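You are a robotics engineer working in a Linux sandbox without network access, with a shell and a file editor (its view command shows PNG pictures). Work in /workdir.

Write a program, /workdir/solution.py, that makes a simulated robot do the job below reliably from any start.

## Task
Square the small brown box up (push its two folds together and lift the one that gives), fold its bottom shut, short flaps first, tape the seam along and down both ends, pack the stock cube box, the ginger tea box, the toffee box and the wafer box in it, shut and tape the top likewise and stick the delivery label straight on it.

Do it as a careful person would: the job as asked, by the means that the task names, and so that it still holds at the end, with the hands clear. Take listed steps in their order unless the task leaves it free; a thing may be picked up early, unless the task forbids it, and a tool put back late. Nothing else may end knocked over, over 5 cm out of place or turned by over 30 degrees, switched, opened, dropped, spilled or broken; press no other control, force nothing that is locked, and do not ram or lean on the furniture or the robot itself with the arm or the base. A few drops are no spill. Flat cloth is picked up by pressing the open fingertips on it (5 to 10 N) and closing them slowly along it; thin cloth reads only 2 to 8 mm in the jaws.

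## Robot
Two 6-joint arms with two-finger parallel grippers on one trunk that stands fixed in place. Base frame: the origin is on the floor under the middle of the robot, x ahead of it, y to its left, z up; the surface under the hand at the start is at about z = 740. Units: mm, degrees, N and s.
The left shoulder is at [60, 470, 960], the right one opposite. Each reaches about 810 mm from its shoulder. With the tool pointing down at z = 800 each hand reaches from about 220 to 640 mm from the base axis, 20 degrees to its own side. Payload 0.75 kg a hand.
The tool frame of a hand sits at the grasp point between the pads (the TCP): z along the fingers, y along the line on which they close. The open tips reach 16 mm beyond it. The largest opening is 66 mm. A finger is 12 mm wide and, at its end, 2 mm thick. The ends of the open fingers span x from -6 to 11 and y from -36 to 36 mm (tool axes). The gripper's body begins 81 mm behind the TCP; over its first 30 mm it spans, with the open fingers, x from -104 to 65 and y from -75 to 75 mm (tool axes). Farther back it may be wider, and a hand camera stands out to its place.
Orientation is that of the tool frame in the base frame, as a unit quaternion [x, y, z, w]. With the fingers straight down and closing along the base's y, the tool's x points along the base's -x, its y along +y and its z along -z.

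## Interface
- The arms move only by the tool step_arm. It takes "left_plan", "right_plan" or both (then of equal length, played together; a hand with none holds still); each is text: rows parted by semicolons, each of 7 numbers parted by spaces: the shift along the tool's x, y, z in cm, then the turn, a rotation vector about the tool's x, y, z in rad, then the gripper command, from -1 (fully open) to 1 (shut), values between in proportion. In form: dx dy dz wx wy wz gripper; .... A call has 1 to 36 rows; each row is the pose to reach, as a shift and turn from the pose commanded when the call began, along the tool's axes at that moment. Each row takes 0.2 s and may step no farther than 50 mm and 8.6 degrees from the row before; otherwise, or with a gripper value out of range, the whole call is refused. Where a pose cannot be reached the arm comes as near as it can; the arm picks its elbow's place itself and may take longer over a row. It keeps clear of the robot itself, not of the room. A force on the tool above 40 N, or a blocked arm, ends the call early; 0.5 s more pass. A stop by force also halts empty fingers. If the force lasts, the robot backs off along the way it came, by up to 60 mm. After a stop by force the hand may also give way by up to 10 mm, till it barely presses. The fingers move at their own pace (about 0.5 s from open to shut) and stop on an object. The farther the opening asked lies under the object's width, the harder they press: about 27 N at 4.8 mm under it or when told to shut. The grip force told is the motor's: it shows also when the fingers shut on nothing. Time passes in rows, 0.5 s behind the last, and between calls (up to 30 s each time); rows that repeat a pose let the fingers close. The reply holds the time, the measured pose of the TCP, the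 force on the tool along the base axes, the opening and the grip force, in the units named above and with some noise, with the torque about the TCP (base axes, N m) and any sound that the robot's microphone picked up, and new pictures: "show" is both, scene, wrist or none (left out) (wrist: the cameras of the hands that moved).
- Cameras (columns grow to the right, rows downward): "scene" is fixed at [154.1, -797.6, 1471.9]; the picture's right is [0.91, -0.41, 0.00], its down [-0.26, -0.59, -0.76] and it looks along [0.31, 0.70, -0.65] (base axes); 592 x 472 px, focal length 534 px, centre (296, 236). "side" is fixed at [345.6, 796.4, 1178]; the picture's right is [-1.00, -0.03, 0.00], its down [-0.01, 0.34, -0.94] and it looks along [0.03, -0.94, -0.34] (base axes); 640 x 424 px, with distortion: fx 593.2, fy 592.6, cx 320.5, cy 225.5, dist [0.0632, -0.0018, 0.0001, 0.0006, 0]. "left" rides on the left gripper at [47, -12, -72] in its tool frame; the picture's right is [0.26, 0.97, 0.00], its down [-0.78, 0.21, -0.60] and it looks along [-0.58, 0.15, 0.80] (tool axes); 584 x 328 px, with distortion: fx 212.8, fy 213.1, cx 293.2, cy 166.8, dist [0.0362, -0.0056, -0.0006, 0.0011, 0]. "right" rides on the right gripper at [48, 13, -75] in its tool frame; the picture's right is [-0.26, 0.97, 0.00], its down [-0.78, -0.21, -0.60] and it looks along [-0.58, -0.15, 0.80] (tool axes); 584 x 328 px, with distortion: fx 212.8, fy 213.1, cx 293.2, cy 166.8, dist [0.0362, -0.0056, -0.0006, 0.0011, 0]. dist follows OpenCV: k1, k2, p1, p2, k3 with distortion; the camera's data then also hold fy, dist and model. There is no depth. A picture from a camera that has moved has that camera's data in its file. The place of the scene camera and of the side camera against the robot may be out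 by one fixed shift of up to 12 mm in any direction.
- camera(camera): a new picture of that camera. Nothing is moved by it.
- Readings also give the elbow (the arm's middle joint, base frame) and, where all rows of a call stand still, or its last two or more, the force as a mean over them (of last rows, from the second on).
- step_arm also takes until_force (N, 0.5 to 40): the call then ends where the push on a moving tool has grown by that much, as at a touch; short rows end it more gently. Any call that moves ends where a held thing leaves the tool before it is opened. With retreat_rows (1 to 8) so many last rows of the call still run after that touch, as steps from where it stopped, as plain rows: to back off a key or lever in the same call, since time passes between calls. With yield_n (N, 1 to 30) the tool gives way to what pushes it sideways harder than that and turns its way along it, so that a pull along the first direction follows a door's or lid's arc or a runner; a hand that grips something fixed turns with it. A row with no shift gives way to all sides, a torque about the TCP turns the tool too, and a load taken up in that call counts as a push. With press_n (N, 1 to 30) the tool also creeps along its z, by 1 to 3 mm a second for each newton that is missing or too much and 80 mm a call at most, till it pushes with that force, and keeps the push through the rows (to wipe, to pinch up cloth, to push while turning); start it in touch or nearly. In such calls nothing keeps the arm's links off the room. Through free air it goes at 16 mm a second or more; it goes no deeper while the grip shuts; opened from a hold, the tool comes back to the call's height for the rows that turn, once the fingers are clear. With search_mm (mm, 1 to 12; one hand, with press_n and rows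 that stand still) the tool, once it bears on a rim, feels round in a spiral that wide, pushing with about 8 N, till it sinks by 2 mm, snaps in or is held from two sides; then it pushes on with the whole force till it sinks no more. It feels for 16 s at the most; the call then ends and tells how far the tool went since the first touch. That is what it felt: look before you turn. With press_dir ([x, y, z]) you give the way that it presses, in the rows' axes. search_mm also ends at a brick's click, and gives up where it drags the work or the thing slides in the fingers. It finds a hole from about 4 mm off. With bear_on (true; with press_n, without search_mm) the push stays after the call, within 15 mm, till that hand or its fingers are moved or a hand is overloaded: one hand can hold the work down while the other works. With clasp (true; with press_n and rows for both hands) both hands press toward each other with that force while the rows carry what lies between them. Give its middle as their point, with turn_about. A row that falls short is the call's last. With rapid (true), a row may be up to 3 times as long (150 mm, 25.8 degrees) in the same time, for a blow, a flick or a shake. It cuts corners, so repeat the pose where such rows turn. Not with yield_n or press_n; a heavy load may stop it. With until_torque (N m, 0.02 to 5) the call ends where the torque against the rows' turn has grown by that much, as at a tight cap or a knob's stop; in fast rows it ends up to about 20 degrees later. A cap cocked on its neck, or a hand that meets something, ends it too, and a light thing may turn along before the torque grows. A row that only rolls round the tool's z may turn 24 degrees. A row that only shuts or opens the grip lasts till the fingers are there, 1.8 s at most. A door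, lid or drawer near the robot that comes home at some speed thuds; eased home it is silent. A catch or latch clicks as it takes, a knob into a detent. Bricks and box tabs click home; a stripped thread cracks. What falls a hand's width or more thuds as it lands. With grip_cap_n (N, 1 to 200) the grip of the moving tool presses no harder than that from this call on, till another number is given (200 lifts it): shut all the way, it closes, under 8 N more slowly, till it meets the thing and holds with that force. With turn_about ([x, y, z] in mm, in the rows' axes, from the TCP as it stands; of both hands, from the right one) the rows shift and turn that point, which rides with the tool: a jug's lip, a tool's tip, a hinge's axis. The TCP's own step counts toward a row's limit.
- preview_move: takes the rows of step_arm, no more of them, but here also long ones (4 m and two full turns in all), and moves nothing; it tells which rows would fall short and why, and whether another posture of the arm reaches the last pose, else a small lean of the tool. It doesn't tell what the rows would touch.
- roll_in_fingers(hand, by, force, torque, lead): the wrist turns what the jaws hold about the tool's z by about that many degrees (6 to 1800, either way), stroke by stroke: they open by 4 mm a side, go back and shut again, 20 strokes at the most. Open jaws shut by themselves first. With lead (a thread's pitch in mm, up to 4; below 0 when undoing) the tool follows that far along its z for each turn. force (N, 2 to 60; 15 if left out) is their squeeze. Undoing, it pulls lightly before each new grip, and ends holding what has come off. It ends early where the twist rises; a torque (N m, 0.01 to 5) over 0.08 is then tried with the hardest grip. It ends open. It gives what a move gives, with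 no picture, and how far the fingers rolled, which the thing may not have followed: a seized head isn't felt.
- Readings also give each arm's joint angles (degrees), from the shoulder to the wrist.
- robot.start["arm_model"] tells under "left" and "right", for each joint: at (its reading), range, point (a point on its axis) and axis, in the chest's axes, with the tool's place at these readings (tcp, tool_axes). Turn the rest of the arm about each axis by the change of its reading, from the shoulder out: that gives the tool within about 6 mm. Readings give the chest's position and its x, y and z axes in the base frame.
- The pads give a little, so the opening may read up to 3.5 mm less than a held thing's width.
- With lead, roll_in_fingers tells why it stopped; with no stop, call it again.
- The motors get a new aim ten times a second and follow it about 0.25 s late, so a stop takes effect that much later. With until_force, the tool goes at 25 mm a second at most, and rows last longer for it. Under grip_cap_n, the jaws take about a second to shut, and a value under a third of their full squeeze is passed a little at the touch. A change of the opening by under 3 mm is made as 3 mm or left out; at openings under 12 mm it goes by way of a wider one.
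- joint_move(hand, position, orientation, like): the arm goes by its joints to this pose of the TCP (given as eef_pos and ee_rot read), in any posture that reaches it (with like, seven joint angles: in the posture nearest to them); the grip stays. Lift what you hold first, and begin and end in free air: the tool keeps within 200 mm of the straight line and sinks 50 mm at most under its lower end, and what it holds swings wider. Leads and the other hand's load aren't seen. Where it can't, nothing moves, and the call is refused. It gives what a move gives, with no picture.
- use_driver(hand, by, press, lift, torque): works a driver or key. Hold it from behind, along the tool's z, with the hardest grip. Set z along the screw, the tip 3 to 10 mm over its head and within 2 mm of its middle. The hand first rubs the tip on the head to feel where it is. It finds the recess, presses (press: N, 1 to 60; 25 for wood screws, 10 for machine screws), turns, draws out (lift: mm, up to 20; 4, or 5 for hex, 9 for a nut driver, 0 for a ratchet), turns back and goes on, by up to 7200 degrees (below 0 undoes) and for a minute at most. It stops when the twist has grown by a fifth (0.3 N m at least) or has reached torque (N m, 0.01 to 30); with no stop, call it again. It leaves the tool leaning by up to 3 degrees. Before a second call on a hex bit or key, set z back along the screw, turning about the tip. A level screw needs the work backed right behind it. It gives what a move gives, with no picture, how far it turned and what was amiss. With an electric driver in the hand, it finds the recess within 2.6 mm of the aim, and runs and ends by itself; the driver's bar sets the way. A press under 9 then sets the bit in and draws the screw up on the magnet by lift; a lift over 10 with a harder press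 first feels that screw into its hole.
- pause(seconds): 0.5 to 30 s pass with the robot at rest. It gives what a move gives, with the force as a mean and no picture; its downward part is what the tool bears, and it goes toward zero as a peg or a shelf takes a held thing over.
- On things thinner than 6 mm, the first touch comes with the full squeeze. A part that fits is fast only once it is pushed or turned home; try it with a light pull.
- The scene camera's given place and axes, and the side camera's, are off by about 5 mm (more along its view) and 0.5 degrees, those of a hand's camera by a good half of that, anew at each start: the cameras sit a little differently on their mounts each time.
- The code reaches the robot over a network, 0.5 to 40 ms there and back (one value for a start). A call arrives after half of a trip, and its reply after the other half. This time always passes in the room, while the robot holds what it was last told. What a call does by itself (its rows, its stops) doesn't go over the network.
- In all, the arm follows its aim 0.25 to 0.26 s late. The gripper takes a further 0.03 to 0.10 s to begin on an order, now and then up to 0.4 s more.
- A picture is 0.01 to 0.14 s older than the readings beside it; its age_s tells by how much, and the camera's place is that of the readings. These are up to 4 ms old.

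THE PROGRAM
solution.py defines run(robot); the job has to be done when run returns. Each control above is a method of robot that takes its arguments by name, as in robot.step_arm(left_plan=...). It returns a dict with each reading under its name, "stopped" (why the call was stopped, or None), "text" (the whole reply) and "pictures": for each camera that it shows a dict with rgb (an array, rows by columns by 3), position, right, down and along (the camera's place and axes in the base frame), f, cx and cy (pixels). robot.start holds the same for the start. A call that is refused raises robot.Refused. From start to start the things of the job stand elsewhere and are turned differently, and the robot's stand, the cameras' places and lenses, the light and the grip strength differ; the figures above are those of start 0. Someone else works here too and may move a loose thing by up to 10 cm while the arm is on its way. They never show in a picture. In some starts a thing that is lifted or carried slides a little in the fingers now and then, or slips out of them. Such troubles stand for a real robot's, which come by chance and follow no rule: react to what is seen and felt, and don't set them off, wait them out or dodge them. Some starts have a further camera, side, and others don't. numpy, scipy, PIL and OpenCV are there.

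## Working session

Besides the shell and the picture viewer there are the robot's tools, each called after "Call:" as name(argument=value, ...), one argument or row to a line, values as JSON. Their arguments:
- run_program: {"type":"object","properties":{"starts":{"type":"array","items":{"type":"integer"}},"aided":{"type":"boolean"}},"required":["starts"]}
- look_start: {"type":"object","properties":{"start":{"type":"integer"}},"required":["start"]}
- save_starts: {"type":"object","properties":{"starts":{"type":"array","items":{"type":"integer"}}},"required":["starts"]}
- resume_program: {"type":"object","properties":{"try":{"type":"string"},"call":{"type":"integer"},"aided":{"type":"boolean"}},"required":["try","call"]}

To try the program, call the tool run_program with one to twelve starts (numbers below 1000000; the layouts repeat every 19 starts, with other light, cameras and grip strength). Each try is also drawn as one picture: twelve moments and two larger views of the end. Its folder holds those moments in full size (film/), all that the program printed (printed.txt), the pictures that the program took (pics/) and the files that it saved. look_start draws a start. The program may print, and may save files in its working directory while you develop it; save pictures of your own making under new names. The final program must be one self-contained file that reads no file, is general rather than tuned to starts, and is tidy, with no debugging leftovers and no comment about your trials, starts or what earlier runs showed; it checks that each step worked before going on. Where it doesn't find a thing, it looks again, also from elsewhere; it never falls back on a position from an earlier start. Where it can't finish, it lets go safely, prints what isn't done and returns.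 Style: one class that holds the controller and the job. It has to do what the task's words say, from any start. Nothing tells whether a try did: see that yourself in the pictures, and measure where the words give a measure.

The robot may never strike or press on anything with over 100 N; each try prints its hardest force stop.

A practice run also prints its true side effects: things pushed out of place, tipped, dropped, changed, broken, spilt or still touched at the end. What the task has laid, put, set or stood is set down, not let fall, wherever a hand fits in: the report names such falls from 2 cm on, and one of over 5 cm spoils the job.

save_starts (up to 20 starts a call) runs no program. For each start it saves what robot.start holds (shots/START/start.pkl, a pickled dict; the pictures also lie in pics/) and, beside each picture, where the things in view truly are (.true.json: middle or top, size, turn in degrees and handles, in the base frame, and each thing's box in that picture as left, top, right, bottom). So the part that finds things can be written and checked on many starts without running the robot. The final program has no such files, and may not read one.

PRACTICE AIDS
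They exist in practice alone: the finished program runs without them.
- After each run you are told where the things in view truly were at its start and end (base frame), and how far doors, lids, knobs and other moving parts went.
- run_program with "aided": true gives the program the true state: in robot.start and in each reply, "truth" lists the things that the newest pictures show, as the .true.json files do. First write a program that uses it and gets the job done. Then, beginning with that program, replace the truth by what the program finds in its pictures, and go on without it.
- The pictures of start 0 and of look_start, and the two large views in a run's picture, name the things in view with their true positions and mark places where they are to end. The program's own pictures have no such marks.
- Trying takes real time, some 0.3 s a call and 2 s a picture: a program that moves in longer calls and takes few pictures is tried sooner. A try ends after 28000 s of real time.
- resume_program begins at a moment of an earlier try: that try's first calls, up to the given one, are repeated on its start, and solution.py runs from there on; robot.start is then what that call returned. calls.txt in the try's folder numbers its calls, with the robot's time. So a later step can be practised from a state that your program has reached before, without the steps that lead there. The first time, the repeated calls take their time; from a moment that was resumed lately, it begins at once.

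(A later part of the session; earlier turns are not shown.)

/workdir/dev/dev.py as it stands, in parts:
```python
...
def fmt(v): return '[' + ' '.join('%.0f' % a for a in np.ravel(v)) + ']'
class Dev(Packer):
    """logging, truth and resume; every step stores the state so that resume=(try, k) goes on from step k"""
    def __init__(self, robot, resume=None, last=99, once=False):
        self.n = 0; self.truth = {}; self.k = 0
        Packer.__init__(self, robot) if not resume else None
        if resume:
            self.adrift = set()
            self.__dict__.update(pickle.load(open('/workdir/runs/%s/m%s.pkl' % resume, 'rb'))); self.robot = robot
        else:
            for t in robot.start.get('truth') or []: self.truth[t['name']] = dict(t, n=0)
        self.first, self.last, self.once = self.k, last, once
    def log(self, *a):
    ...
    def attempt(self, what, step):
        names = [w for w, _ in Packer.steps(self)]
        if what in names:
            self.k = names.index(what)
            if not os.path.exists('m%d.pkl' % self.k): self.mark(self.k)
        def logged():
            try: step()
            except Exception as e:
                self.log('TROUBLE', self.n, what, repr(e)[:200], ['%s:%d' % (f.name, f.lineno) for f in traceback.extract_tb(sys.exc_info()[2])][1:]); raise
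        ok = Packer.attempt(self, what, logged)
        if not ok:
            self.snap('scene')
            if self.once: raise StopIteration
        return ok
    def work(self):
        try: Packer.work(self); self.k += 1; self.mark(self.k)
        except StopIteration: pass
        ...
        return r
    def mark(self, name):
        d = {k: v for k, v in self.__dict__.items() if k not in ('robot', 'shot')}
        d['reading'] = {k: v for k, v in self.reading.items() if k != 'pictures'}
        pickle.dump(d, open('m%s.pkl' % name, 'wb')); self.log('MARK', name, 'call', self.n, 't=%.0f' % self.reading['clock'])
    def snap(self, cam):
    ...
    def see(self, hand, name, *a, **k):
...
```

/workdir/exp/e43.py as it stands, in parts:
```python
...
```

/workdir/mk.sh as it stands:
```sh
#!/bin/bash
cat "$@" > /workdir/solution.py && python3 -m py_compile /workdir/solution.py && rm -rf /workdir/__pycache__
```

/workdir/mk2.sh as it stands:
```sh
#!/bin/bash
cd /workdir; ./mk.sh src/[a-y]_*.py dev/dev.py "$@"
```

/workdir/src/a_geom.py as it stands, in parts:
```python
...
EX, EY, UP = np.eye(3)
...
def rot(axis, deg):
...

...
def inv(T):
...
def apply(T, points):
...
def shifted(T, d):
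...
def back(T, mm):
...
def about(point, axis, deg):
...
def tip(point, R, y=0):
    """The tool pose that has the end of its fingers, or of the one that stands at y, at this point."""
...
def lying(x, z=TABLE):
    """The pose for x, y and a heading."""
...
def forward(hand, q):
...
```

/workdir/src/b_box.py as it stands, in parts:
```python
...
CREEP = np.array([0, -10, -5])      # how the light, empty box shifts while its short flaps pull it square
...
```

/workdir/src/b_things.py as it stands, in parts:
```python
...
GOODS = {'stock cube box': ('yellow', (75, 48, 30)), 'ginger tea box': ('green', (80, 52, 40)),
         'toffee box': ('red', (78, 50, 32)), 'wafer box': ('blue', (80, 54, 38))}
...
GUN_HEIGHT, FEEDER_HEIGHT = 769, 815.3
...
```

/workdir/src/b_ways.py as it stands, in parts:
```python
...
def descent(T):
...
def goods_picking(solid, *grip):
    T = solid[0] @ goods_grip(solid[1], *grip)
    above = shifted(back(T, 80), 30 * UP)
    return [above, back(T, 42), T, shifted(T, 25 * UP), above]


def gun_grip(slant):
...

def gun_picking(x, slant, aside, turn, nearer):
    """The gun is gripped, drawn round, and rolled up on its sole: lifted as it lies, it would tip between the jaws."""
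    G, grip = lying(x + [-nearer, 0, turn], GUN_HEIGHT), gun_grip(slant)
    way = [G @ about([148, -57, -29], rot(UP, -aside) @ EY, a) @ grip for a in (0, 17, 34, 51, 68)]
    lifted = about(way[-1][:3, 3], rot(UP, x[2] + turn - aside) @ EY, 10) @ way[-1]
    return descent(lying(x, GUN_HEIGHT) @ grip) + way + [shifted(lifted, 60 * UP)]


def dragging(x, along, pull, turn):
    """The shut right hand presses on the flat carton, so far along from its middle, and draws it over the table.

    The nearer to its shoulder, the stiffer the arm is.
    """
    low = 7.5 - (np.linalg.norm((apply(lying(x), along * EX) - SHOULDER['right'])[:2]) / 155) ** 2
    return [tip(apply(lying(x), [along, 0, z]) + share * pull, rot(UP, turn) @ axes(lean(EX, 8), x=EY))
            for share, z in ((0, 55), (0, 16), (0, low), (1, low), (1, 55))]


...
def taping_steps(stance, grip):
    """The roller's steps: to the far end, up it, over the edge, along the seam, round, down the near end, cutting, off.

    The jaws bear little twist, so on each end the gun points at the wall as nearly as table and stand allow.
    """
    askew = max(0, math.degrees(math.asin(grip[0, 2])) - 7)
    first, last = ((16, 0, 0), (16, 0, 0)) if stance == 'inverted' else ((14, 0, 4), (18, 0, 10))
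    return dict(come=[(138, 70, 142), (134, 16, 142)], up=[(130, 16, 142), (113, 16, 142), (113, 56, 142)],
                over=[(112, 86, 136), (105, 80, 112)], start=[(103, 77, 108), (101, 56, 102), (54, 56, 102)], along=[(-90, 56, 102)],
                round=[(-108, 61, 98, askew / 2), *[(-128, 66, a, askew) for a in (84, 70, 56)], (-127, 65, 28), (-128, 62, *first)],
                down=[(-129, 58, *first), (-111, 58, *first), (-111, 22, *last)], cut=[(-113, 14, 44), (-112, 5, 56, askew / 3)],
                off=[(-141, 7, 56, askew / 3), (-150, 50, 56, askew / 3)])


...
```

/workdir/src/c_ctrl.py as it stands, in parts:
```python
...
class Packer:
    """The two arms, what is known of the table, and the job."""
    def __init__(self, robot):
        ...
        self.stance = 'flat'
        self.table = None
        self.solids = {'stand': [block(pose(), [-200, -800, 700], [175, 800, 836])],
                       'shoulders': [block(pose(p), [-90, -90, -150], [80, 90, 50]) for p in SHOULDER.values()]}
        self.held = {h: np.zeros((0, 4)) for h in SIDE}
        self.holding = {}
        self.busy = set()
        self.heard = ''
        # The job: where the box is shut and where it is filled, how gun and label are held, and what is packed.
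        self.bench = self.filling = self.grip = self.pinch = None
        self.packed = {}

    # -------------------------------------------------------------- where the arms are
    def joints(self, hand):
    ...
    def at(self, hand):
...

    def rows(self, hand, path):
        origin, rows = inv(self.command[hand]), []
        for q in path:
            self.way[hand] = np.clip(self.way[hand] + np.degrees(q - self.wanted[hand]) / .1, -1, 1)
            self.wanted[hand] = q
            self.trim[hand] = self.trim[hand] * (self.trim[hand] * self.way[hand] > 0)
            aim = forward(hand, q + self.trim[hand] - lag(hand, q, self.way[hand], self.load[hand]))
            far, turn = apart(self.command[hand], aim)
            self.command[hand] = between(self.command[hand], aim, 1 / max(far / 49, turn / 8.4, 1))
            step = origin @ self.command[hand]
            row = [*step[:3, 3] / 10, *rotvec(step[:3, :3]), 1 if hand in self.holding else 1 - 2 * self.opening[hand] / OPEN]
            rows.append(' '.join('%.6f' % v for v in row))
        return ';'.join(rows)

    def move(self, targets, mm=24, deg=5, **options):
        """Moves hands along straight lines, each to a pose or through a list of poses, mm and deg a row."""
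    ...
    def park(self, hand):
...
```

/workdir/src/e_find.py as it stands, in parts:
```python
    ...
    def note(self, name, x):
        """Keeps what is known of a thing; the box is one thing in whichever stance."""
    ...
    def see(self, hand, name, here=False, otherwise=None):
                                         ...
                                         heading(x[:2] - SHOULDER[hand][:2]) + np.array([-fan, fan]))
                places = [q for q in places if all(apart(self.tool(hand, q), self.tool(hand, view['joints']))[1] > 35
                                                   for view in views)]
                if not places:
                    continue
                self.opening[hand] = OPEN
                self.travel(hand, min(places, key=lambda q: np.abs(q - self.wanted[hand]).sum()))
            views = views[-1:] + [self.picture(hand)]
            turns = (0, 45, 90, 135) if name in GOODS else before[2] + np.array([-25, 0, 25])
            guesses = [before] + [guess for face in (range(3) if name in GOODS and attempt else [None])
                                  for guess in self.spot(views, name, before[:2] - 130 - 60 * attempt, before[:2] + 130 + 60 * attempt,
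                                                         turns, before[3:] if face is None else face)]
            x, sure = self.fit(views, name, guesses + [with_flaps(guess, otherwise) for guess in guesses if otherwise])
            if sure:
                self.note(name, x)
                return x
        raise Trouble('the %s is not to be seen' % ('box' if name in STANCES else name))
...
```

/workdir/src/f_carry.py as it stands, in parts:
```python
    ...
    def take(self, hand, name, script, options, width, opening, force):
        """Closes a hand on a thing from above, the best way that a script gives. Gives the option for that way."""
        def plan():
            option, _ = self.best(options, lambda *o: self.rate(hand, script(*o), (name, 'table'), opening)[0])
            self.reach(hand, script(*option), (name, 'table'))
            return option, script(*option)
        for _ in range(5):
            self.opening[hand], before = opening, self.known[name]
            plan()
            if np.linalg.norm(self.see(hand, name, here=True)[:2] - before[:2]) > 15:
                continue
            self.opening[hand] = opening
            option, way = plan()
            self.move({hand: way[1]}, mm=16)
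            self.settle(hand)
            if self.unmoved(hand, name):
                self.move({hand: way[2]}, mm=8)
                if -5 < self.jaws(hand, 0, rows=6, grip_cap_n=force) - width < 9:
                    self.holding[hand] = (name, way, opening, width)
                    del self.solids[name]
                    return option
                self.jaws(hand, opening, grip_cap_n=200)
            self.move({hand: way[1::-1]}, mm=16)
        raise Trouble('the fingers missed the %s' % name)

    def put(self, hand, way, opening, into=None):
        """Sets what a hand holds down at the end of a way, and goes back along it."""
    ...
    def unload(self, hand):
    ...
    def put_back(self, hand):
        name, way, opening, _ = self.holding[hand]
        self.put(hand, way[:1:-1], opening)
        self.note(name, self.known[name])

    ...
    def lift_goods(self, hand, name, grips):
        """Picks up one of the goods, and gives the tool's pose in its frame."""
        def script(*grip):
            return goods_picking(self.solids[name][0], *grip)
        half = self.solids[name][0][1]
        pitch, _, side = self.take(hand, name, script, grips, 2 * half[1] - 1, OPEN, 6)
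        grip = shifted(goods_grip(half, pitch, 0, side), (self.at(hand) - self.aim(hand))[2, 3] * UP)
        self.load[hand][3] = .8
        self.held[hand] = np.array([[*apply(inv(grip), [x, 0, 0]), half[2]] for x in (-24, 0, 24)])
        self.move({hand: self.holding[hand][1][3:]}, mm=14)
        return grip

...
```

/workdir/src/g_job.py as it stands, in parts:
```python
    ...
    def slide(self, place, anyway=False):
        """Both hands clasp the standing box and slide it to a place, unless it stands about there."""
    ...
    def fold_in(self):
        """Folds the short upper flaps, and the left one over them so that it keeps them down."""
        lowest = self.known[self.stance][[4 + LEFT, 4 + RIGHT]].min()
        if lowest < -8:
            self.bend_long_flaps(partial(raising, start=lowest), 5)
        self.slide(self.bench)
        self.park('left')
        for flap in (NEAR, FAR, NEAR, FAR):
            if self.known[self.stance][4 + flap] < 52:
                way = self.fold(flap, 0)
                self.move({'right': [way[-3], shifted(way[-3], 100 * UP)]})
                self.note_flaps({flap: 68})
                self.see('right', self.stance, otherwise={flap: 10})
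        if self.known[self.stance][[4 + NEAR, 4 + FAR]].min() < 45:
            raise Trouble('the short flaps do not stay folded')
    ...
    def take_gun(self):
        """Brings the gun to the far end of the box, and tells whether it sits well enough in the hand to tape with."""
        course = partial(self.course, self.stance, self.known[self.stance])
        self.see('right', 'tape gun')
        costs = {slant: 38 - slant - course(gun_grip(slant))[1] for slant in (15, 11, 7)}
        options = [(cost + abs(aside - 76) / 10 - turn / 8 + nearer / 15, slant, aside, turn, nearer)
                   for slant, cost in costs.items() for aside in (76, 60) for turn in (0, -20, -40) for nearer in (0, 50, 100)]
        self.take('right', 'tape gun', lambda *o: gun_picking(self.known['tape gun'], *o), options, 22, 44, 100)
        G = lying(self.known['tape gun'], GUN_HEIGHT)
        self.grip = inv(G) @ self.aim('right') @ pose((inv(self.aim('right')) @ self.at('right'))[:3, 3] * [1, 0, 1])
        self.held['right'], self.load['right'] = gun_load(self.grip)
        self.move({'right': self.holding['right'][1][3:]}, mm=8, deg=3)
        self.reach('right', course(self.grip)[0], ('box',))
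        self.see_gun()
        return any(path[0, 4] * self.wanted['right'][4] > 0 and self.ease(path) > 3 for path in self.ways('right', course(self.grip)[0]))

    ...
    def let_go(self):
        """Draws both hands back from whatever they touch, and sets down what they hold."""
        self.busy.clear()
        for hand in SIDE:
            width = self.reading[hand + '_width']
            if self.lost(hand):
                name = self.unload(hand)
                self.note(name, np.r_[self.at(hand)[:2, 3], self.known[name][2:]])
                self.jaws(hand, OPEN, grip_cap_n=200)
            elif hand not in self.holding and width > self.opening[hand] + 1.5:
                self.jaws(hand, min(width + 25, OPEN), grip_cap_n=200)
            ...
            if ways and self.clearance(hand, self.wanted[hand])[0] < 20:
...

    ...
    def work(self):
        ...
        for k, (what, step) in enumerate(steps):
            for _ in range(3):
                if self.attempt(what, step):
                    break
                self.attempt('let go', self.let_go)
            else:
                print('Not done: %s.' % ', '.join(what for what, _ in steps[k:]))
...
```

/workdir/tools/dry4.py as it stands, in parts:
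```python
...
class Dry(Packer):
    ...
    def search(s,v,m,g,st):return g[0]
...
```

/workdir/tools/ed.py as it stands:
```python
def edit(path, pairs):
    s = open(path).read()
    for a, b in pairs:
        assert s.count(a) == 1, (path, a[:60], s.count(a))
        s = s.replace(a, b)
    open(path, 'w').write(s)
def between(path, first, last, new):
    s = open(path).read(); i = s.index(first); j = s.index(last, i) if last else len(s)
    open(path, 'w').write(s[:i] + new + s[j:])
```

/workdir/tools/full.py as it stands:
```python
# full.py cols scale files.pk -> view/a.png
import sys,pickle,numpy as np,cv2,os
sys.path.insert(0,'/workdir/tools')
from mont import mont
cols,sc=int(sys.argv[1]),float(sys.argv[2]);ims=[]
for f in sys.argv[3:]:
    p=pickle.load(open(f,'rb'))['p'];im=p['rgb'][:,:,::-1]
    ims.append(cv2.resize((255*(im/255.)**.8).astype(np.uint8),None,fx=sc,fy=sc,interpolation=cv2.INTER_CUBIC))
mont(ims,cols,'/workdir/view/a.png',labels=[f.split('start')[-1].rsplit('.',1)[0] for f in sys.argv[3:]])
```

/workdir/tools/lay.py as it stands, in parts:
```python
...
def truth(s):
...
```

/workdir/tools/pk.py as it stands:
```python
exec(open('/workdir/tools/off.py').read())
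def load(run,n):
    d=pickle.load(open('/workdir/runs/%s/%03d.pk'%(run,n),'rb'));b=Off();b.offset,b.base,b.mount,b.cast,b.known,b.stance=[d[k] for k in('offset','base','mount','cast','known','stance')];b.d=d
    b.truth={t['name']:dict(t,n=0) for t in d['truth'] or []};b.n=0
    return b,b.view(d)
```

```bash
cd /workdir && python3 tools/full.py 2 1 runs/065_start7/138.pk runs/065_start7/164.pk; cat > /tmp/g.py <<'E'
import re,glob,math
for f in sorted(glob.glob('runs/06*/log.txt'))+glob.glob('runs/059*/log.txt'):
    s=''
    for l in open(f):
        m=re.search(r'R \[(\S+) (\S+) (\S+)\].* w(2\d\.\d).*red t \[(\S+) (\S+) (\S+)\]',l)
        if m:
            v=list(map(float,m.groups())); s+=(' |' if 'jaws' in l else '')+' %.0f'%math.dist(v[:3],v[4:])
    print(f[5:-8],s)
E
python3 /tmp/g.py | cut -c1-260
```

```text
060_start21 
060_start25 
060_start27  | 43 43 43 46 48 51 45 49 46 46 46 45 43 43 45 46 46 46 47 47 48 | 43 45 42 45 47 44 43 44 45 45
060_start30  47 45 47 54 53 47 46 47 47 47 47 55 47 55 48 47 47 47 48 47 51 52 47 45
060_start35 
060_start7  40 42 42 46 38 44 44 42 41 41 42 45 46 48 39 45 47 43 44 39 46 41 45 41 41
061_start7  39 38 44 45 44 41 47 47
062_start7  40 40 40 41 41 41 49 48 43 42 44 43 | 39 38 37 45 45 44 44
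063_start13  | 40 42 42 39 39
063_start17  53 53 53 44 43 45 45 55 53 52 53 53 53 54 50 54 53 53 55 54 56 44 49 45 48 59 55 57 56 56
063_start21 
063_start25 
063_start27  | 43 44 45 45 43 44 46 45 44 45 | 42 43 43 44 44 44 48 48 47 47 46 45 | 42 43 44 44 44 45 44 47 45 46 46 45
063_start30  49 51 44 45 54 49 50 47 48 | 47 49 53 46 46 45 48 56 52 51 50
063_start35  56 56 44 49 53 52 51 50 50 50 49 54 54 53 55 47 56 63 61 60
063_start7  39 39 41 44 44 45 50 51 43 42 44 43 41 40 43 43 48 50 55 52 50 49 49 | 43 41 42 52 44 45 49 56 60 52 52 52 51
064_start7 
065_start7  | 41 40 39 40 42 40 42 42 43 41 40 39 39 40 40 44 144 148
059_start1  | 50 50 52 49 45 48 49 52 51 51 50 44 43 47 53 51 51 50 51 52 53
059_start7 
```

View /workdir/view/a.png

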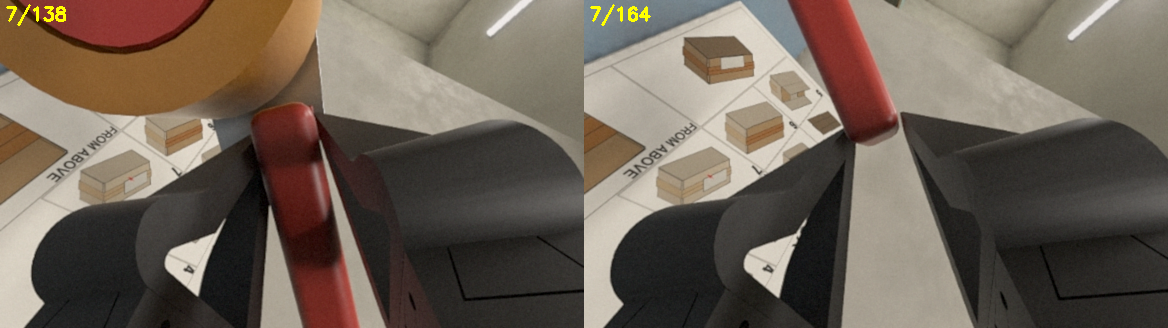

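```bash
cd /workdir; grep -B1 "held thing left\|thud" runs/*/log.txt | grep -v "^--\|TROUBLE" | sed -E 's/runs\///; s/\/log.txt//; s/; the comm.*//; s/ \|//g; s/[a-z_]+\/[a-z_]+\/[a-z_]+\///' | cut -c1-170 | head -40; cat > /tmp/t.py <<'E'
exec(open('/workdir/tools/pk.py').read())
for r in sorted(glob.glob('/workdir/runs/0[56]*')):
  s=''
  for f in sorted(glob.glob(r+'/*.pk')):
    d=pickle.load(open(f,'rb'))
    if 'take_gun/see_gun' in d['where'] or 'take_gun/gun_in_hand' in d['where']:
        t=[t for t in d['truth'] if t['name']==GUN]
        if t:
            t=t[0];T=forward('right',d['q']['right']+d['offset']['right']);h=T[:3,:3].T@(np.ravel(t['handles'])[:3]-t['centre'])
            s+=' %s:%.0f'%(f[-6:-3],np.degrees(np.arctan2(h[2],h[0])))
  if s: print(r[14:],s)
E
python3 /tmp/t.py
```

```text
060_start27-384 put/move:1196 t=1040 L [266 2 798] e[-1 1 32] F[-0 1 0] w20.5
060_start27:> 384 stopped in row 2 (left hand): the held thing left the tool
060_start35-56 lift_goods/move:1223 t=163 L [406 94 852] e[-2 -1 -36] F[-0 -1 1] w29.2
060_start35:> 56 stopped in row 7 (left hand): the held thing left the tool
060_start35-84 put/jaws:1198 t=221 L [266 80 775] e[-1 -1 -1] F[1 -0 1] w66.0 g0 ginge [462 10 26] y143 t90
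060_start35:> 84 heard: thud
060_start7-200 reach/travel:906 t=571 R [738 -523 1049] e[418 245 -259] F[4 0 1] w66.0 red t [784 -508 803] y128 t57
060_start7:> 200 heard: thud
065_start7-165 put/reach/travel:988 t=509 R [572 -322 1091] e[82 17 -90] F[0 1 -0] w0.0
065_start7:> 165 stopped in row 5 (right hand): the held thing left the tool
065_start7-166 put/reach/travel/anchor:969 t=510 R [572 -322 1091] e[0 0 0] F[0 -1 -2] w0.0
052_start10  120:-165 125:-166
052_start4  121:-165 126:-164
052_start5  121:-169 126:-166
053_start0  142:-156
053_start1  124:-167
053_start12  125:-146
053_start5  126:-167
054_start0  142:-158 430:-164
054_start1  126:-165
054_start5  124:-161 370:-164
055_start1  126:-165
058_start1  152:-164 182:-148 212:-146
059_start1  128:-168 389:-165
060_start27  157:-161 199:-165 252:-164
060_start30  142:-170 195:-169 249:-173
060_start7  136:-134 159:-141 192:-130
062_start7  129:-162 186:-158
063_start17  185:-165 271:-165
063_start27  161:-164 216:-165 272:-165
063_start30  187:-169
063_start35  142:-160
063_start7  131:-165 186:-155 240:-164
065_start7  138:-154 164:-146
```

```bash
cd /workdir && head -2 runs/065_start7/calls.txt; grep -n "^15[89] \|^16[0-2] " runs/065_start7/calls.txt; cat > solution.py <<'E'
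def run(robot):
    out = []
    for k in range(16):
        r = robot.step_arm(right_plan='0 0 0 0 0 0 1')
        g = [t for t in r.get('truth') or [] if 'gun' in t['name']]
        out.append('%.1f w%.1f g%.0f %s' % (r['clock'], r['right_width'], r['right_grasp_force'], g and [g[0]['centre'], g[0]['tilt']]))
    open('log.txt', 'w').write('\n'.join(out))
E
```

```text
1 2.6 s step_arm
2 4.7 s step_arm
158:158 475.8 s step_arm
159:159 478.2 s step_arm
160:160 486.0 s step_arm
161:161 493.8 s step_arm
162:162 501.6 s step_arm
```

Call:
resume_program(
  try="065_start7",
  call=160,
  aided=true,
)

```text
start 7: the program ran to its end; ended at 498 s after 16 calls; force stops 0; side effects: order carton back bottom is still touched; order carton front bottom is still touched; order gun is still touched; picture: runs/066_start7/film.png
truly, at the start (base frame, mm): small brown box middle [319.0, -153.0, 742.0], turned -80.0 degrees; stock cube box middle [330.0, 60.0, 755.0], turned -93.0 degrees; small brown box inside top [275.0, -161.0, 818.0], turned -80.0 degrees; ginger tea box middle [304.0, 259.0, 760.0], turned 74.0 degrees; toffee box middle [448.0, 64.0, 756.0], turned -40.0 degrees; wafer box middle [456.0, 219.0, 759.0], turned 21.0 degrees; delivery label middle [598.0, 136.0, 815.0], turned -113.0 degrees; small brown box left wall middle [313.0, -118.0, 748.0], turned to 2.0 degrees (shut 90.0, open 0.0); small brown box left top flap middle [397.0, -103.0, 748.0], turned to 0.0 degrees (shut 90.0, open 0.0); small brown box left bottom flap middle [229.0, -133.0, 748.0], turned to 0.0 degrees (shut 90.0, open 0.0); small brown box front top flap middle [407.0, -137.0, 742.0], turned to 0.0 degrees (shut 90.0, open 0.0); small brown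 box front bottom flap middle [232.0, -169.0, 742.0], turned to 0.0 degrees (shut 90.0, open 0.0); small brown box back wall middle [346.0, -300.0, 751.0], turned to 178.0 degrees (shut 90.0, open 0.0); small brown box back top flap middle [433.0, -285.0, 751.0], turned to 0.0 degrees (shut 90.0, open 0.0); label feeder middle [622.0, 126.0, 777.0], turned -113.0 degrees; small brown box back bottom flap middle [258.0, -316.0, 751.0], turned to 0.0 degrees (shut 90.0, open 0.0)
truly, at the end (base frame, mm): small brown box middle [389.0, -77.0, 866.0], turned 141.0 degrees; stock cube box middle [331.0, 55.0, 755.0], turned -93.0 degrees; small brown box inside top [341.0, -137.0, 911.0], turned 141.0 degrees; ginger tea box middle [304.0, 259.0, 760.0], turned 74.0 degrees; toffee box middle [448.0, 64.0, 756.0], turned -40.0 degrees; wafer box middle [456.0, 219.0, 759.0], turned 21.0 degrees; delivery label middle [598.0, 136.0, 815.0], turned -113.0 degrees; small brown box front bottom flap middle [365.0, -107.0, 917.0], turned to 90.3 degrees (shut 90.0, open 0.0); small brown box back bottom flap middle [316.0, -167.0, 917.0], turned to 90.3 degrees (shut 90.0, open 0.0); small brown box right bottom flap middle [283.0, -91.0, 913.0], turned to 90.0 degrees (shut 90.0, open 0.0); red tape gun middle [503.0, -286.0, 1142.0], turned 110.0 degrees; small brown box left bottom flap middle [398.0, -183.0, 913.0], turned to 90.0 degrees (shut 90.0, open 0.0); small brown box back wall middle [292.0, -196.0, 866.0], turned to 90.4 degrees (shut 90.0, open 0.0); small brown box right wall middle [253.0, -67.0, 866.0], turned to 89.6 degrees (shut 90.0, open 0.0); small brown box left wall middle [427.0, -207.0, 866.0], turned to 89.6 degrees (shut 90.0, open 0.0); small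 brown box front top flap middle [388.0, -78.0, 778.0], turned to 1.4 degrees (shut 90.0, open 0.0)
truly, parts that move: small brown box left wall turns from 90 (shut) to 0 (open) degrees: 2 at the start, 2 to 89.7 on the way, 89.6 at the end; small brown box left top flap turns from 90 (shut) to 0 (open) degrees: 0 at the start, 0 to 0 on the way, 0 at the end; small brown box left bottom flap turns from 90 (shut) to 0 (open) degrees: 0 at the start, 0 to 122.2 on the way, 90 at the end; small brown box front top flap turns from 90 (shut) to 0 (open) degrees: 0 at the start, -0.8 to 3.1 on the way, 1.4 at the end; small brown box front bottom flap turns from 90 (shut) to 0 (open) degrees: 0 at the start, -1 to 90.3 on the way, 90.3 at the end; small brown box back wall turns from 90 (shut) to 0 (open) degrees: 178 at the start, 90.3 to 178 on the way, 90.4 at the end; small brown box back top flap turns from 90 (shut) to 0 (open) degrees: 0 at the start, -1.3 to 3 on the way, 0.4 at the end; small brown box back bottom flap turns from 90 (shut) to 0 (open) degrees: 0 at the start, -3.5 to 90.3 on the way, 90.3 at the end
```

```bash
cd /workdir && cat runs/066_start7/log.txt
```

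```text
486.6 w21.8 g22 [[504.0, -286.0, 1142.0], 66]
487.3 w21.8 g22 [[504.0, -286.0, 1142.0], 66]
488.0 w21.8 g22 [[504.0, -286.0, 1142.0], 66]
488.8 w21.8 g22 [[504.0, -286.0, 1142.0], 66]
489.5 w21.8 g22 [[504.0, -286.0, 1142.0], 66]
490.2 w21.8 g22 [[504.0, -286.0, 1142.0], 66]
491.0 w21.8 g22 [[504.0, -286.0, 1142.0], 66]
491.7 w21.8 g22 [[504.0, -286.0, 1142.0], 66]
492.5 w21.8 g22 [[504.0, -286.0, 1142.0], 66]
493.2 w21.8 g22 [[504.0, -286.0, 1142.0], 66]
494.0 w21.8 g22 [[504.0, -286.0, 1142.0], 66]
494.7 w21.8 g23 [[504.0, -286.0, 1142.0], 66]
495.4 w21.8 g22 [[504.0, -286.0, 1142.0], 66]
496.2 w21.8 g22 [[503.0, -286.0, 1142.0], 66]
496.9 w21.8 g22 [[503.0, -286.0, 1142.0], 66]
497.7 w21.8 g22 [[503.0, -286.0, 1142.0], 66]
```

```bash
cd /workdir && cat > /tmp/e.py <<'E'
exec(open('tools/ed.py').read())
edit('dev/dev.py',[("    def mark(","""    def rows(self, hand, path):
        pickle.dump((self.n + 1, hand, np.array(path), self.joints(hand)), open('paths.pkl', 'ab'))
        return Packer.rows(self, hand, path)
    def mark(""")])
E
python3 /tmp/e.py; cat > exp/e44.py <<'E'
class X(Dev):
    def play(self, paths, **o):
        if self.n != 159: return Dev.play(self, paths, **o)
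        p = paths['right']; Dev.play(self, {'right': p[:36]})
        for i in range(36, 78, 3):
            Dev.play(self, {'right': p[i:i + 3]})
            t = self.truth[GUN]; T = inv(self.at('right')); h = T[:3, :3] @ (np.ravel(t['handles'])[:3] - t['centre'])
            self.log('Q', fmt(np.degrees(self.wanted['right'])), fmt(np.degrees(self.joints('right') - self.wanted['right'])), 'gun', fmt(apply(T, t['centre'])), '%.0f' % np.degrees(np.arctan2(h[2], h[0])), 'g', fmt(-10 * T[:3, 2]), 'w', self.reading['right_width'])
        raise StopIteration
def run(robot):
    b = X(robot, resume=('060_start7', 3), last=4, once=True); b.bench = np.array([355., -130, -32]); b.work()
E
./mk2.sh exp/e44.py
```

```text
(no output)
```

Call:
resume_program(
  try="060_start7",
  call=75,
  aided=true,
)

```text
start 7: the program ran to its end; ended at 389 s after 61 calls; force stops 0; side effects: order carton back bottom is still touched; order carton front bottom is still touched; picture: runs/067_start7/film.png
truly, at the start (base frame, mm): small brown box middle [319.0, -153.0, 742.0], turned -80.0 degrees; stock cube box middle [330.0, 60.0, 755.0], turned -93.0 degrees; small brown box inside top [275.0, -161.0, 818.0], turned -80.0 degrees; ginger tea box middle [304.0, 259.0, 760.0], turned 74.0 degrees; toffee box middle [448.0, 64.0, 756.0], turned -40.0 degrees; wafer box middle [456.0, 219.0, 759.0], turned 21.0 degrees; delivery label middle [598.0, 136.0, 815.0], turned -113.0 degrees; small brown box left wall middle [313.0, -118.0, 748.0], turned to 2.0 degrees (shut 90.0, open 0.0); small brown box left top flap middle [397.0, -103.0, 748.0], turned to 0.0 degrees (shut 90.0, open 0.0); small brown box left bottom flap middle [229.0, -133.0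, 748.0], turned to 0.0 degrees (shut 90.0, open 0.0); small brown box front top flap middle [407.0, -137.0, 742.0], turned to 0.0 degrees (shut 90.0, open 0.0); small brown box front bottom flap middle [232.0, -169.0, 742.0], turned to 0.0 degrees (shut 90.0, open 0.0); small brown box back wall middle [346.0, -300.0, 751.0], turned to 178.0 degrees (shut 90.0, open 0.0); small brown box back top flap middle [433.0, -285.0, 751.0], turned to 0.0 degrees (shut 90.0, open 0.0); label feeder middle [622.0, 126.0, 777.0], turned -113.0 degrees; small brown box back bottom flap middle [258.0, -316.0, 751.0], turned to 0.0 degrees (shut 90.0, open 0.0)
truly, at the end (base frame, mm): small brown box middle [390.0, -75.0, 866.0], turned 141.0 degrees; stock cube box middle [331.0, 55.0, 755.0], turned -93.0 degrees; ginger tea box middle [304.0, 259.0, 760.0], turned 74.0 degrees; toffee box middle [448.0, 64.0, 756.0], turned -40.0 degrees; wafer box middle [456.0, 219.0, 759.0], turned 21.0 degrees; delivery label middle [598.0, 136.0, 815.0], turned -113.0 degrees; small brown box front bottom flap middle [366.0, -105.0, 917.0], turned to 89.8 degrees (shut 90.0, open 0.0); small brown box back bottom flap middle [316.0, -164.0, 917.0], turned to 89.9 degrees (shut 90.0, open 0.0); small brown box right bottom flap middle [284.0, -88.0, 913.0], turned to 89.7 degrees (shut 90.0, open 0.0); small brown box left bottom flap middle [398.0, -181.0, 913.0], turned to 89.7 degrees (shut 90.0, open 0.0); small brown box back wall middle [292.0, -194.0, 866.0], turned to 90.4 degrees (shut 90.0, open 0.0); small brown box right wall middle [254.0, -64.0, 866.0], turned to 89.6 degrees (shut 90.0, open 0.0); small brown box left wall middle [428.0, -205.0, 866.0], turned to 89.6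 degrees (shut 90.0, open 0.0); red tape gun middle [415.0, -447.0, 769.0], turned 20.0 degrees; small brown box front top flap middle [389.0, -76.0, 778.0], turned to 1.4 degrees (shut 90.0, open 0.0); small brown box back top flap middle [292.0, -194.0, 778.0], turned to 0.5 degrees (shut 90.0, open 0.0)
truly, parts that move: small brown box left wall turns from 90 (shut) to 0 (open) degrees: 2 at the start, 2 to 89.7 on the way, 89.6 at the end; small brown box left top flap turns from 90 (shut) to 0 (open) degrees: 0 at the start, 0 to 0 on the way, 0 at the end; small brown box left bottom flap turns from 90 (shut) to 0 (open) degrees: 0 at the start, 0 to 122 on the way, 89.7 at the end; small brown box front top flap turns from 90 (shut) to 0 (open) degrees: 0 at the start, -0.8 to 3.4 on the way, 1.4 at the end; small brown box front bottom flap turns from 90 (shut) to 0 (open) degrees: 0 at the start, -1.1 to 90.3 on the way, 89.8 at the end; small brown box back wall turns from 90 (shut) to 0 (open) degrees: 178 at the start, 90.4 to 178 on the way, 90.4 at the end; small brown box back top flap turns from 90 (shut) to 0 (open) degrees: 0 at the start, -1.5 to 2.5 on the way, 0.5 at the end; small brown box back bottom flap turns from 90 (shut) to 0 (open) degrees: 0 at the start, -3.2 to 90.3 on the way, 89.9 at the end
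Could not shut and tape its bottom: a move was stopped in row 4 (right hand): the held thing left the tool; the commanded pose is now the measured one.
```

```bash
cd /workdir && grep "^Q\|^160\|>" runs/067_start7/log.txt | cut -c1-200
```

```text
> 134 stopped in row 4 (right hand): the held thing left the tool; the commanded pose is now the measured one
```

```bash
cd /workdir && ./lg 067_start7 125 140 'xxx' | cut -c1-170; diff <(cut -c1-100 runs/065_start7/log.txt | sed 's/:[0-9]* t=/ t=/') <(cut -c1-100 runs/067_start7/log.txt| sed 's/:[0-9]* t=/ t=/') | head -6; grep -n "^13[0-4] " runs/06[57]_start7/calls.txt
```

```text
125 reach/travel:988 R [479 -501 876] e[-1 0 0] F[-4 0 1] w43.9
fit 126 see/fit:1165 [ 511.6 -467.8 20.2] hits [124] of [129] doubt 0.1
SAW tape gun [512 -468 20] error [3 7 -1]
127 reach/travel:988 R [478 -499 874] e[-1 0 -2] F[4 -1 -1] w43.9
128 take_gun/take:1268 R [479 -498 808] e[0 1 0] F[1 0 0] w43.9
129 take/settle:1269 R [480 -497 808] e[1 2 0] F[1 0 1] w43.9
fit 130 take/unmoved:1270 [ 512.6 -467.4 20.5] hits [129] of [159] doubt 0.1
131 take_gun/take:1271 R [478 -498 766] e[0 1 0] F[0 0 1] w43.9
132 take/jaws:1272 R [479 -497 766] e[0 2 0] F[1 0 3] w21.8 g22 red t [508 -473 769] y20 t0
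133 tape/take_gun:1685 R [418 -561 827] e[-1 -2 1] F[-5 4 -1] w21.8 red t [452 -542 833] y28 t64
134 tape/take_gun:1685 R [421 -564 852] e[-1 -2 -35] F[-2 1 0] red t [415 -447 769] y20 t0
> 134 stopped in row 4 (right hand): the held thing left the tool
135 take_gun/anchor:951 R [421 -564 852] e[0 0 0] F[2 0 -1]
TROUBLE 135 shut and tape its bottom Trouble('a move was stopped in row 4 (right hand): the held thing left the tool
2,4c2,4
< 76 seal/see/travel t=213 | R [248 -311 1085] e[1 1 -2] F[1 -0 1] w65.7 |
< fit 77 seal/see/fit:1165 [ 356. -121. -17.5 9.9 1.2 5.5 2.3 0.3] hits [133] of [135] doubt 1.2
< SAW inverted [356 -121 -17 10 1 5 2 0] error [1 5 1]
---
> 76 seal/see/travel t=213 | R [247 -311 1085] e[-0 1 -2] F[1 -0 1] w65.7 |
runs/065_start7/calls.txt:130:130 375.2 s step_arm
runs/065_start7/calls.txt:131:131 377.1 s step_arm
runs/065_start7/calls.txt:132:132 384.9 s step_arm
runs/065_start7/calls.txt:133:133 387.3 s step_arm
runs/065_start7/calls.txt:134:134 395.3 s step_arm
runs/067_start7/calls.txt:130:130 374.4 s camera
runs/067_start7/calls.txt:131:131 376.4 s step_arm
runs/067_start7/calls.txt:132:132 378.3 s step_arm
runs/067_start7/calls.txt:133:133 386.1 s step_arm
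runs/067_start7/calls.txt:134:134 387.9 s step_arm
```

```bash
cd /workdir; sed -n 1,54p src/b_things.py
```

```text
# ------------------------------------------------------------------ the things
# A thing is known by a vector x that begins with its place on the table and its heading.
# Its model is a dict from looks (see evidence) to convex shapes, each given by its corners.

CARD = 'card tape/yellow green red blue'
GOODS = {'stock cube box': ('yellow', (75, 48, 30)), 'ginger tea box': ('green', (80, 52, 40)),
         'toffee box': ('red', (78, 50, 32)), 'wafer box': ('blue', (80, 54, 38))}
FACES = ([0, 1, 2], [0, 2, 1], [1, 2, 0])
GUN_HEIGHT, FEEDER_HEIGHT = 769, 815.3
ROLLER = np.array([141, -49, 0.])


def flat_model(x):
    """The flat carton about its middle: x from its left fold to its right one, y toward its top flaps."""
    sheets = [(-184, 7, -35, 12, 124), (-33, 12.5, 183, 12.5, 128), (-184, 1, 34, 1, 128), (36, 1, 184, 4, 124)]
    shapes = [apply(lying(x), [(u, s * half, z) for u, z in ((left, low), (right, high)) for s in (1, -1)])
              for left, low, right, high, half in sheets]
    return {CARD: shapes + [corners(block(lying(x), [-183, -123, 4], [183, 123, 7]))]}


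def flat_solids(x):
    return [block(lying(x), [-185, -128, 0], [185, 128, 13])]


def goods_solids(name, x):
    """One of the goods; x[3] tells on which face it lies."""
    half = np.array(GOODS[name][1])[FACES[round(x[3])]] / 2
    return [(lying(x, TABLE + half[2]), half)]


def goods_look(name):
    others = [colour for colour, _ in GOODS.values() if colour != GOODS[name][0]]
    return GOODS[name][0] + '/white ' + ' '.join(others)


def gun_arc(radius, z, angles=range(0, 360, 15)):
    return [(36 + radius * cos(a), 10 + radius * sin(a), z) for a in angles]


def gun_model(G):
    """The tape gun: x from its handle to its roller, z along the axis of the roll."""
    handle = [(x, -18 + s * y, t * z) for x in (-152.5, -23) for y, z in ((11, 11), (7, 16)) for s in (1, -1) for t in (1, -1)]
    return {'tape red/card white': [apply(G, gun_arc(54.3, -24) + gun_arc(54.3, 24))],
            'red/white': [apply(G, gun_arc(37.5, 25)), apply(G, handle)]}


# The edges of roll, core, plate and neck that show to the camera of a hand that holds the gun.
GUN_EDGES = np.vstack([gun_arc(54.3, 24, range(110, 260, 3)), gun_arc(37.9, 24, range(110, 260, 3)),
                       gun_arc(54.3, -24, range(182, 226, 2)), np.linspace([-30, -35.8, -25.6], [8, -35.8, -25.6], 16),
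                       np.linspace([-38, 22.2, -25.6], [-24, 22.2, -25.6], 8),
                       np.linspace([-23.3, -28, -25.6], [-23.3, -8, -25.6], 16)])
```

```bash
cd /workdir && cat > /tmp/e.py <<'E'
exec(open('tools/ed.py').read())
between('src/b_ways.py','def gun_picking','def dragging','''def gun_picking(x, home, slant, aside, turn, nearer):
    """The gun is gripped, drawn to its home and round, and rolled up on its sole: lifted as it lies, it would tip."""
    G, grip = lying(home + [-nearer, 0, turn], GUN_HEIGHT), gun_grip(slant)
    way = [G @ about([148, -57, -29], rot(UP, -aside) @ EY, a) @ grip for a in (0, 17, 34, 51, 68)]
    lifted = about(way[-1][:3, 3], rot(UP, home[2] + turn - aside) @ EY, 10) @ way[-1]
    return [*descent(lying(x, GUN_HEIGHT) @ grip), lying(home, GUN_HEIGHT) @ grip, *way, shifted(lifted, 60 * UP)]


''')
edit('src/b_ways.py',[("return [above, back(T, 42), T, shifted","return [above, back(T, 42), T, T, shifted")])
edit('src/f_carry.py',[("""        self.put(hand, way[:1:-1], opening)
        self.note(name, self.known[name])""","""        self.put(hand, way[:2:-1], opening)
        self.note(name, self.known[name] if name in GOODS else self.gun_home)"""),
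("self.move({hand: self.holding[hand][1][3:]}, mm=14)","self.move({hand: self.holding[hand][1][4:]}, mm=14)"),
('''        """Closes a hand on a thing from above, the best way that a script gives. Gives the option for that way."""''',
'''        """Closes a hand on a thing, the best way that a script gives, and gives the option for that way.

        A way goes down to the grip in three poses; the fourth is where the thing would be put back.
        """''')])
edit('src/g_job.py',[
("""        self.see('right', 'tape gun')
""","""        self.see('right', 'tape gun')
        if 'tape gun' not in self.dropped:
            self.gun_home = self.known['tape gun']
"""),
("gun_picking(self.known['tape gun'], *o)","gun_picking(self.known['tape gun'], self.gun_home, *o)"),
("""                name = self.unload(hand)
""","""                name = self.unload(hand)
                self.dropped.add(name)
"""),
("""            for _ in range(3):
                if self.attempt(what, step):
                    break
                self.attempt('let go', self.let_go)
""","""            for _ in range(5):
                if self.attempt(what, step):
                    break
                self.attempt('let go', self.let_go) or self.attempt('let go', self.let_go)
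"""),
("""        self.slide(self.bench)
        self.park('left')""","""        self.slide(self.bench - CREEP * (self.known[self.stance][3] > 5))
        self.park('left')"""),
])
edit('src/c_ctrl.py',[("""        # The job: where the box is shut and where it is filled, how gun and label are held, and what is packed.
        self.bench = self.filling = self.grip = self.pinch = None
        self.packed = {}
""","""        # The job: where the box is shut and filled and the gun belongs, how gun and label are held, what is packed or has fallen.
        self.bench = self.filling = self.gun_home = self.grip = self.pinch = None
        self.packed = {}
        self.dropped = set()
""")])
edit('src/e_find.py',[("else before[2] + np.array([-25, 0, 25])","else before[2] + np.arange(-25, 335 if name in self.dropped else 26, 25)")])
edit('src/b_ways.py',[("(-128, 62, *first)]","(-129, 62, *first)]"),("down=[(-129, 58, *first), (-111, 58, *first)","down=[(-129, 52, *first), (-111, 52, *first)")])
edit('dev/dev.py',[("self.adrift = set()","self.adrift = set(); self.dropped = set()"),("            self.snap('scene')\n","            self.snap('scene'); self.mark('T%d' % self.n)\n"),
("        try: Packer.work(self);","        if self.troubled: self.attempt('let go', self.let_go)\n        try: Packer.work(self);"),
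("        self.first, self.last,","        self.troubled = resume and str(resume[1]).startswith('T')\n        self.first, self.last,")])
E
python3 /tmp/e.py; sed -i 's/last=4, once=True/last=3/' exp/e43.py; python3 tools/dry4.py 7 16; ./mk2.sh exp/e43.py
```

```text
7 t1034 n325 p69 cpu18 | 
16 t1129 n360 p74 cpu49 | bench [385 -130 -34]; fill [400 -235 6]; waf->[383 200]; fold:1595 r m2(e2 c142); take_gun:1692 r m-3(e20 c61); slide-turn_over; r sto[36, 28, 1]
```

Call:
resume_program(
  try="060_start7",
  call=75,
  aided=true,
)

```text
start 7: the program ran to its end; ended at 933 s after 240 calls; force stops 0; side effects: none; picture: runs/068_start7/film.png
truly, at the start (base frame, mm): small brown box middle [319.0, -153.0, 742.0], turned -80.0 degrees; stock cube box middle [330.0, 60.0, 755.0], turned -93.0 degrees; small brown box inside top [275.0, -161.0, 818.0], turned -80.0 degrees; ginger tea box middle [304.0, 259.0, 760.0], turned 74.0 degrees; toffee box middle [448.0, 64.0, 756.0], turned -40.0 degrees; wafer box middle [456.0, 219.0, 759.0], turned 21.0 degrees; delivery label middle [598.0, 136.0, 815.0], turned -113.0 degrees; small brown box left wall middle [313.0, -118.0, 748.0], turned to 2.0 degrees (shut 90.0, open 0.0); small brown box left top flap middle [397.0, -103.0, 748.0], turned to 0.0 degrees (shut 90.0, open 0.0); small brown box left bottom flap middle [229.0, -133.0, 748.0], turned to 0.0 degrees (shut 90.0, open 0.0); small brown box front top flap middle [407.0, -137.0, 742.0], turned to 0.0 degrees (shut 90.0, open 0.0); small brown box front bottom flap middle [232.0, -169.0, 742.0], turned to 0.0 degrees (shut 90.0, open 0.0); small brown box back wall middle [346.0, -300.0, 751.0], turned to 178.0 degrees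 (shut 90.0, open 0.0); small brown box back top flap middle [433.0, -285.0, 751.0], turned to 0.0 degrees (shut 90.0, open 0.0); label feeder middle [622.0, 126.0, 777.0], turned -113.0 degrees; small brown box back bottom flap middle [258.0, -316.0, 751.0], turned to 0.0 degrees (shut 90.0, open 0.0)
truly, at the end (base frame, mm): small brown box middle [378.0, -60.0, 866.0], turned 151.0 degrees; stock cube box middle [331.0, 55.0, 755.0], turned -93.0 degrees; small brown box inside top [341.0, -127.0, 911.0], turned 151.0 degrees; ginger tea box middle [304.0, 259.0, 760.0], turned 74.0 degrees; toffee box middle [448.0, 64.0, 756.0], turned -40.0 degrees; wafer box middle [456.0, 219.0, 759.0], turned 21.0 degrees; delivery label middle [598.0, 136.0, 815.0], turned -113.0 degrees; small brown box right bottom flap middle [276.0, -92.0, 913.0], turned to 90.0 degrees (shut 90.0, open 0.0); small brown box right wall middle [243.0, -73.0, 866.0], turned to 89.8 degrees (shut 90.0, open 0.0); small brown box front bottom flap middle [360.0, -93.0, 917.0], turned to 90.3 degrees (shut 90.0, open 0.0); small brown box left bottom flap middle [406.0, -162.0, 913.0], turned to 90.0 degrees (shut 90.0, open 0.0); small brown box right top flap middle [243.0, -73.0, 782.0], turned to 0.0 degrees (shut 90.0, open 0.0); small brown box back bottom flap middle [322.0, -161.0, 917.0], turned to 90.2 degrees (shut 90.0, open 0.0); small brown box left wall middle [439.0, -181.0, 866.0], turned to 89.8 degrees (shut 90.0, open 0.0); small brown box front top flap middle [378.0, -60.0, 778.0], turned to 0.4 degrees (shut 90.0, open 0.0); small brown box left top flap middle [439.0, -181.0, 782.0], turned to -0.0 degrees (shut 90.0, open 0.0)
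truly, parts that move: small brown box left wall turns from 90 (shut) to 0 (open) degrees: 2 at the start, 2 to 89.9 on the way, 89.8 at the end; small brown box left top flap turns from 90 (shut) to 0 (open) degrees: 0 at the start, 0 to 0 on the way, -0 at the end; small brown box left bottom flap turns from 90 (shut) to 0 (open) degrees: 0 at the start, 0 to 127.4 on the way, 90 at the end; small brown box front top flap turns from 90 (shut) to 0 (open) degrees: 0 at the start, -1.4 to 2.9 on the way, 0.4 at the end; small brown box front bottom flap turns from 90 (shut) to 0 (open) degrees: 0 at the start, -1.6 to 90.3 on the way, 90.3 at the end; small brown box back wall turns from 90 (shut) to 0 (open) degrees: 178 at the start, 90.1 to 178 on the way, 90.2 at the end; small brown box back top flap turns from 90 (shut) to 0 (open) degrees: 0 at the start, -1.8 to 3.8 on the way, 0.5 at the end; small brown box back bottom flap turns from 90 (shut) to 0 (open) degrees: 0 at the start, -1.5 to 90.3 on the way, 90.2 at the end
Could not shut and tape its bottom: the tape has gaps.
The box is packed, taped and labelled.
```

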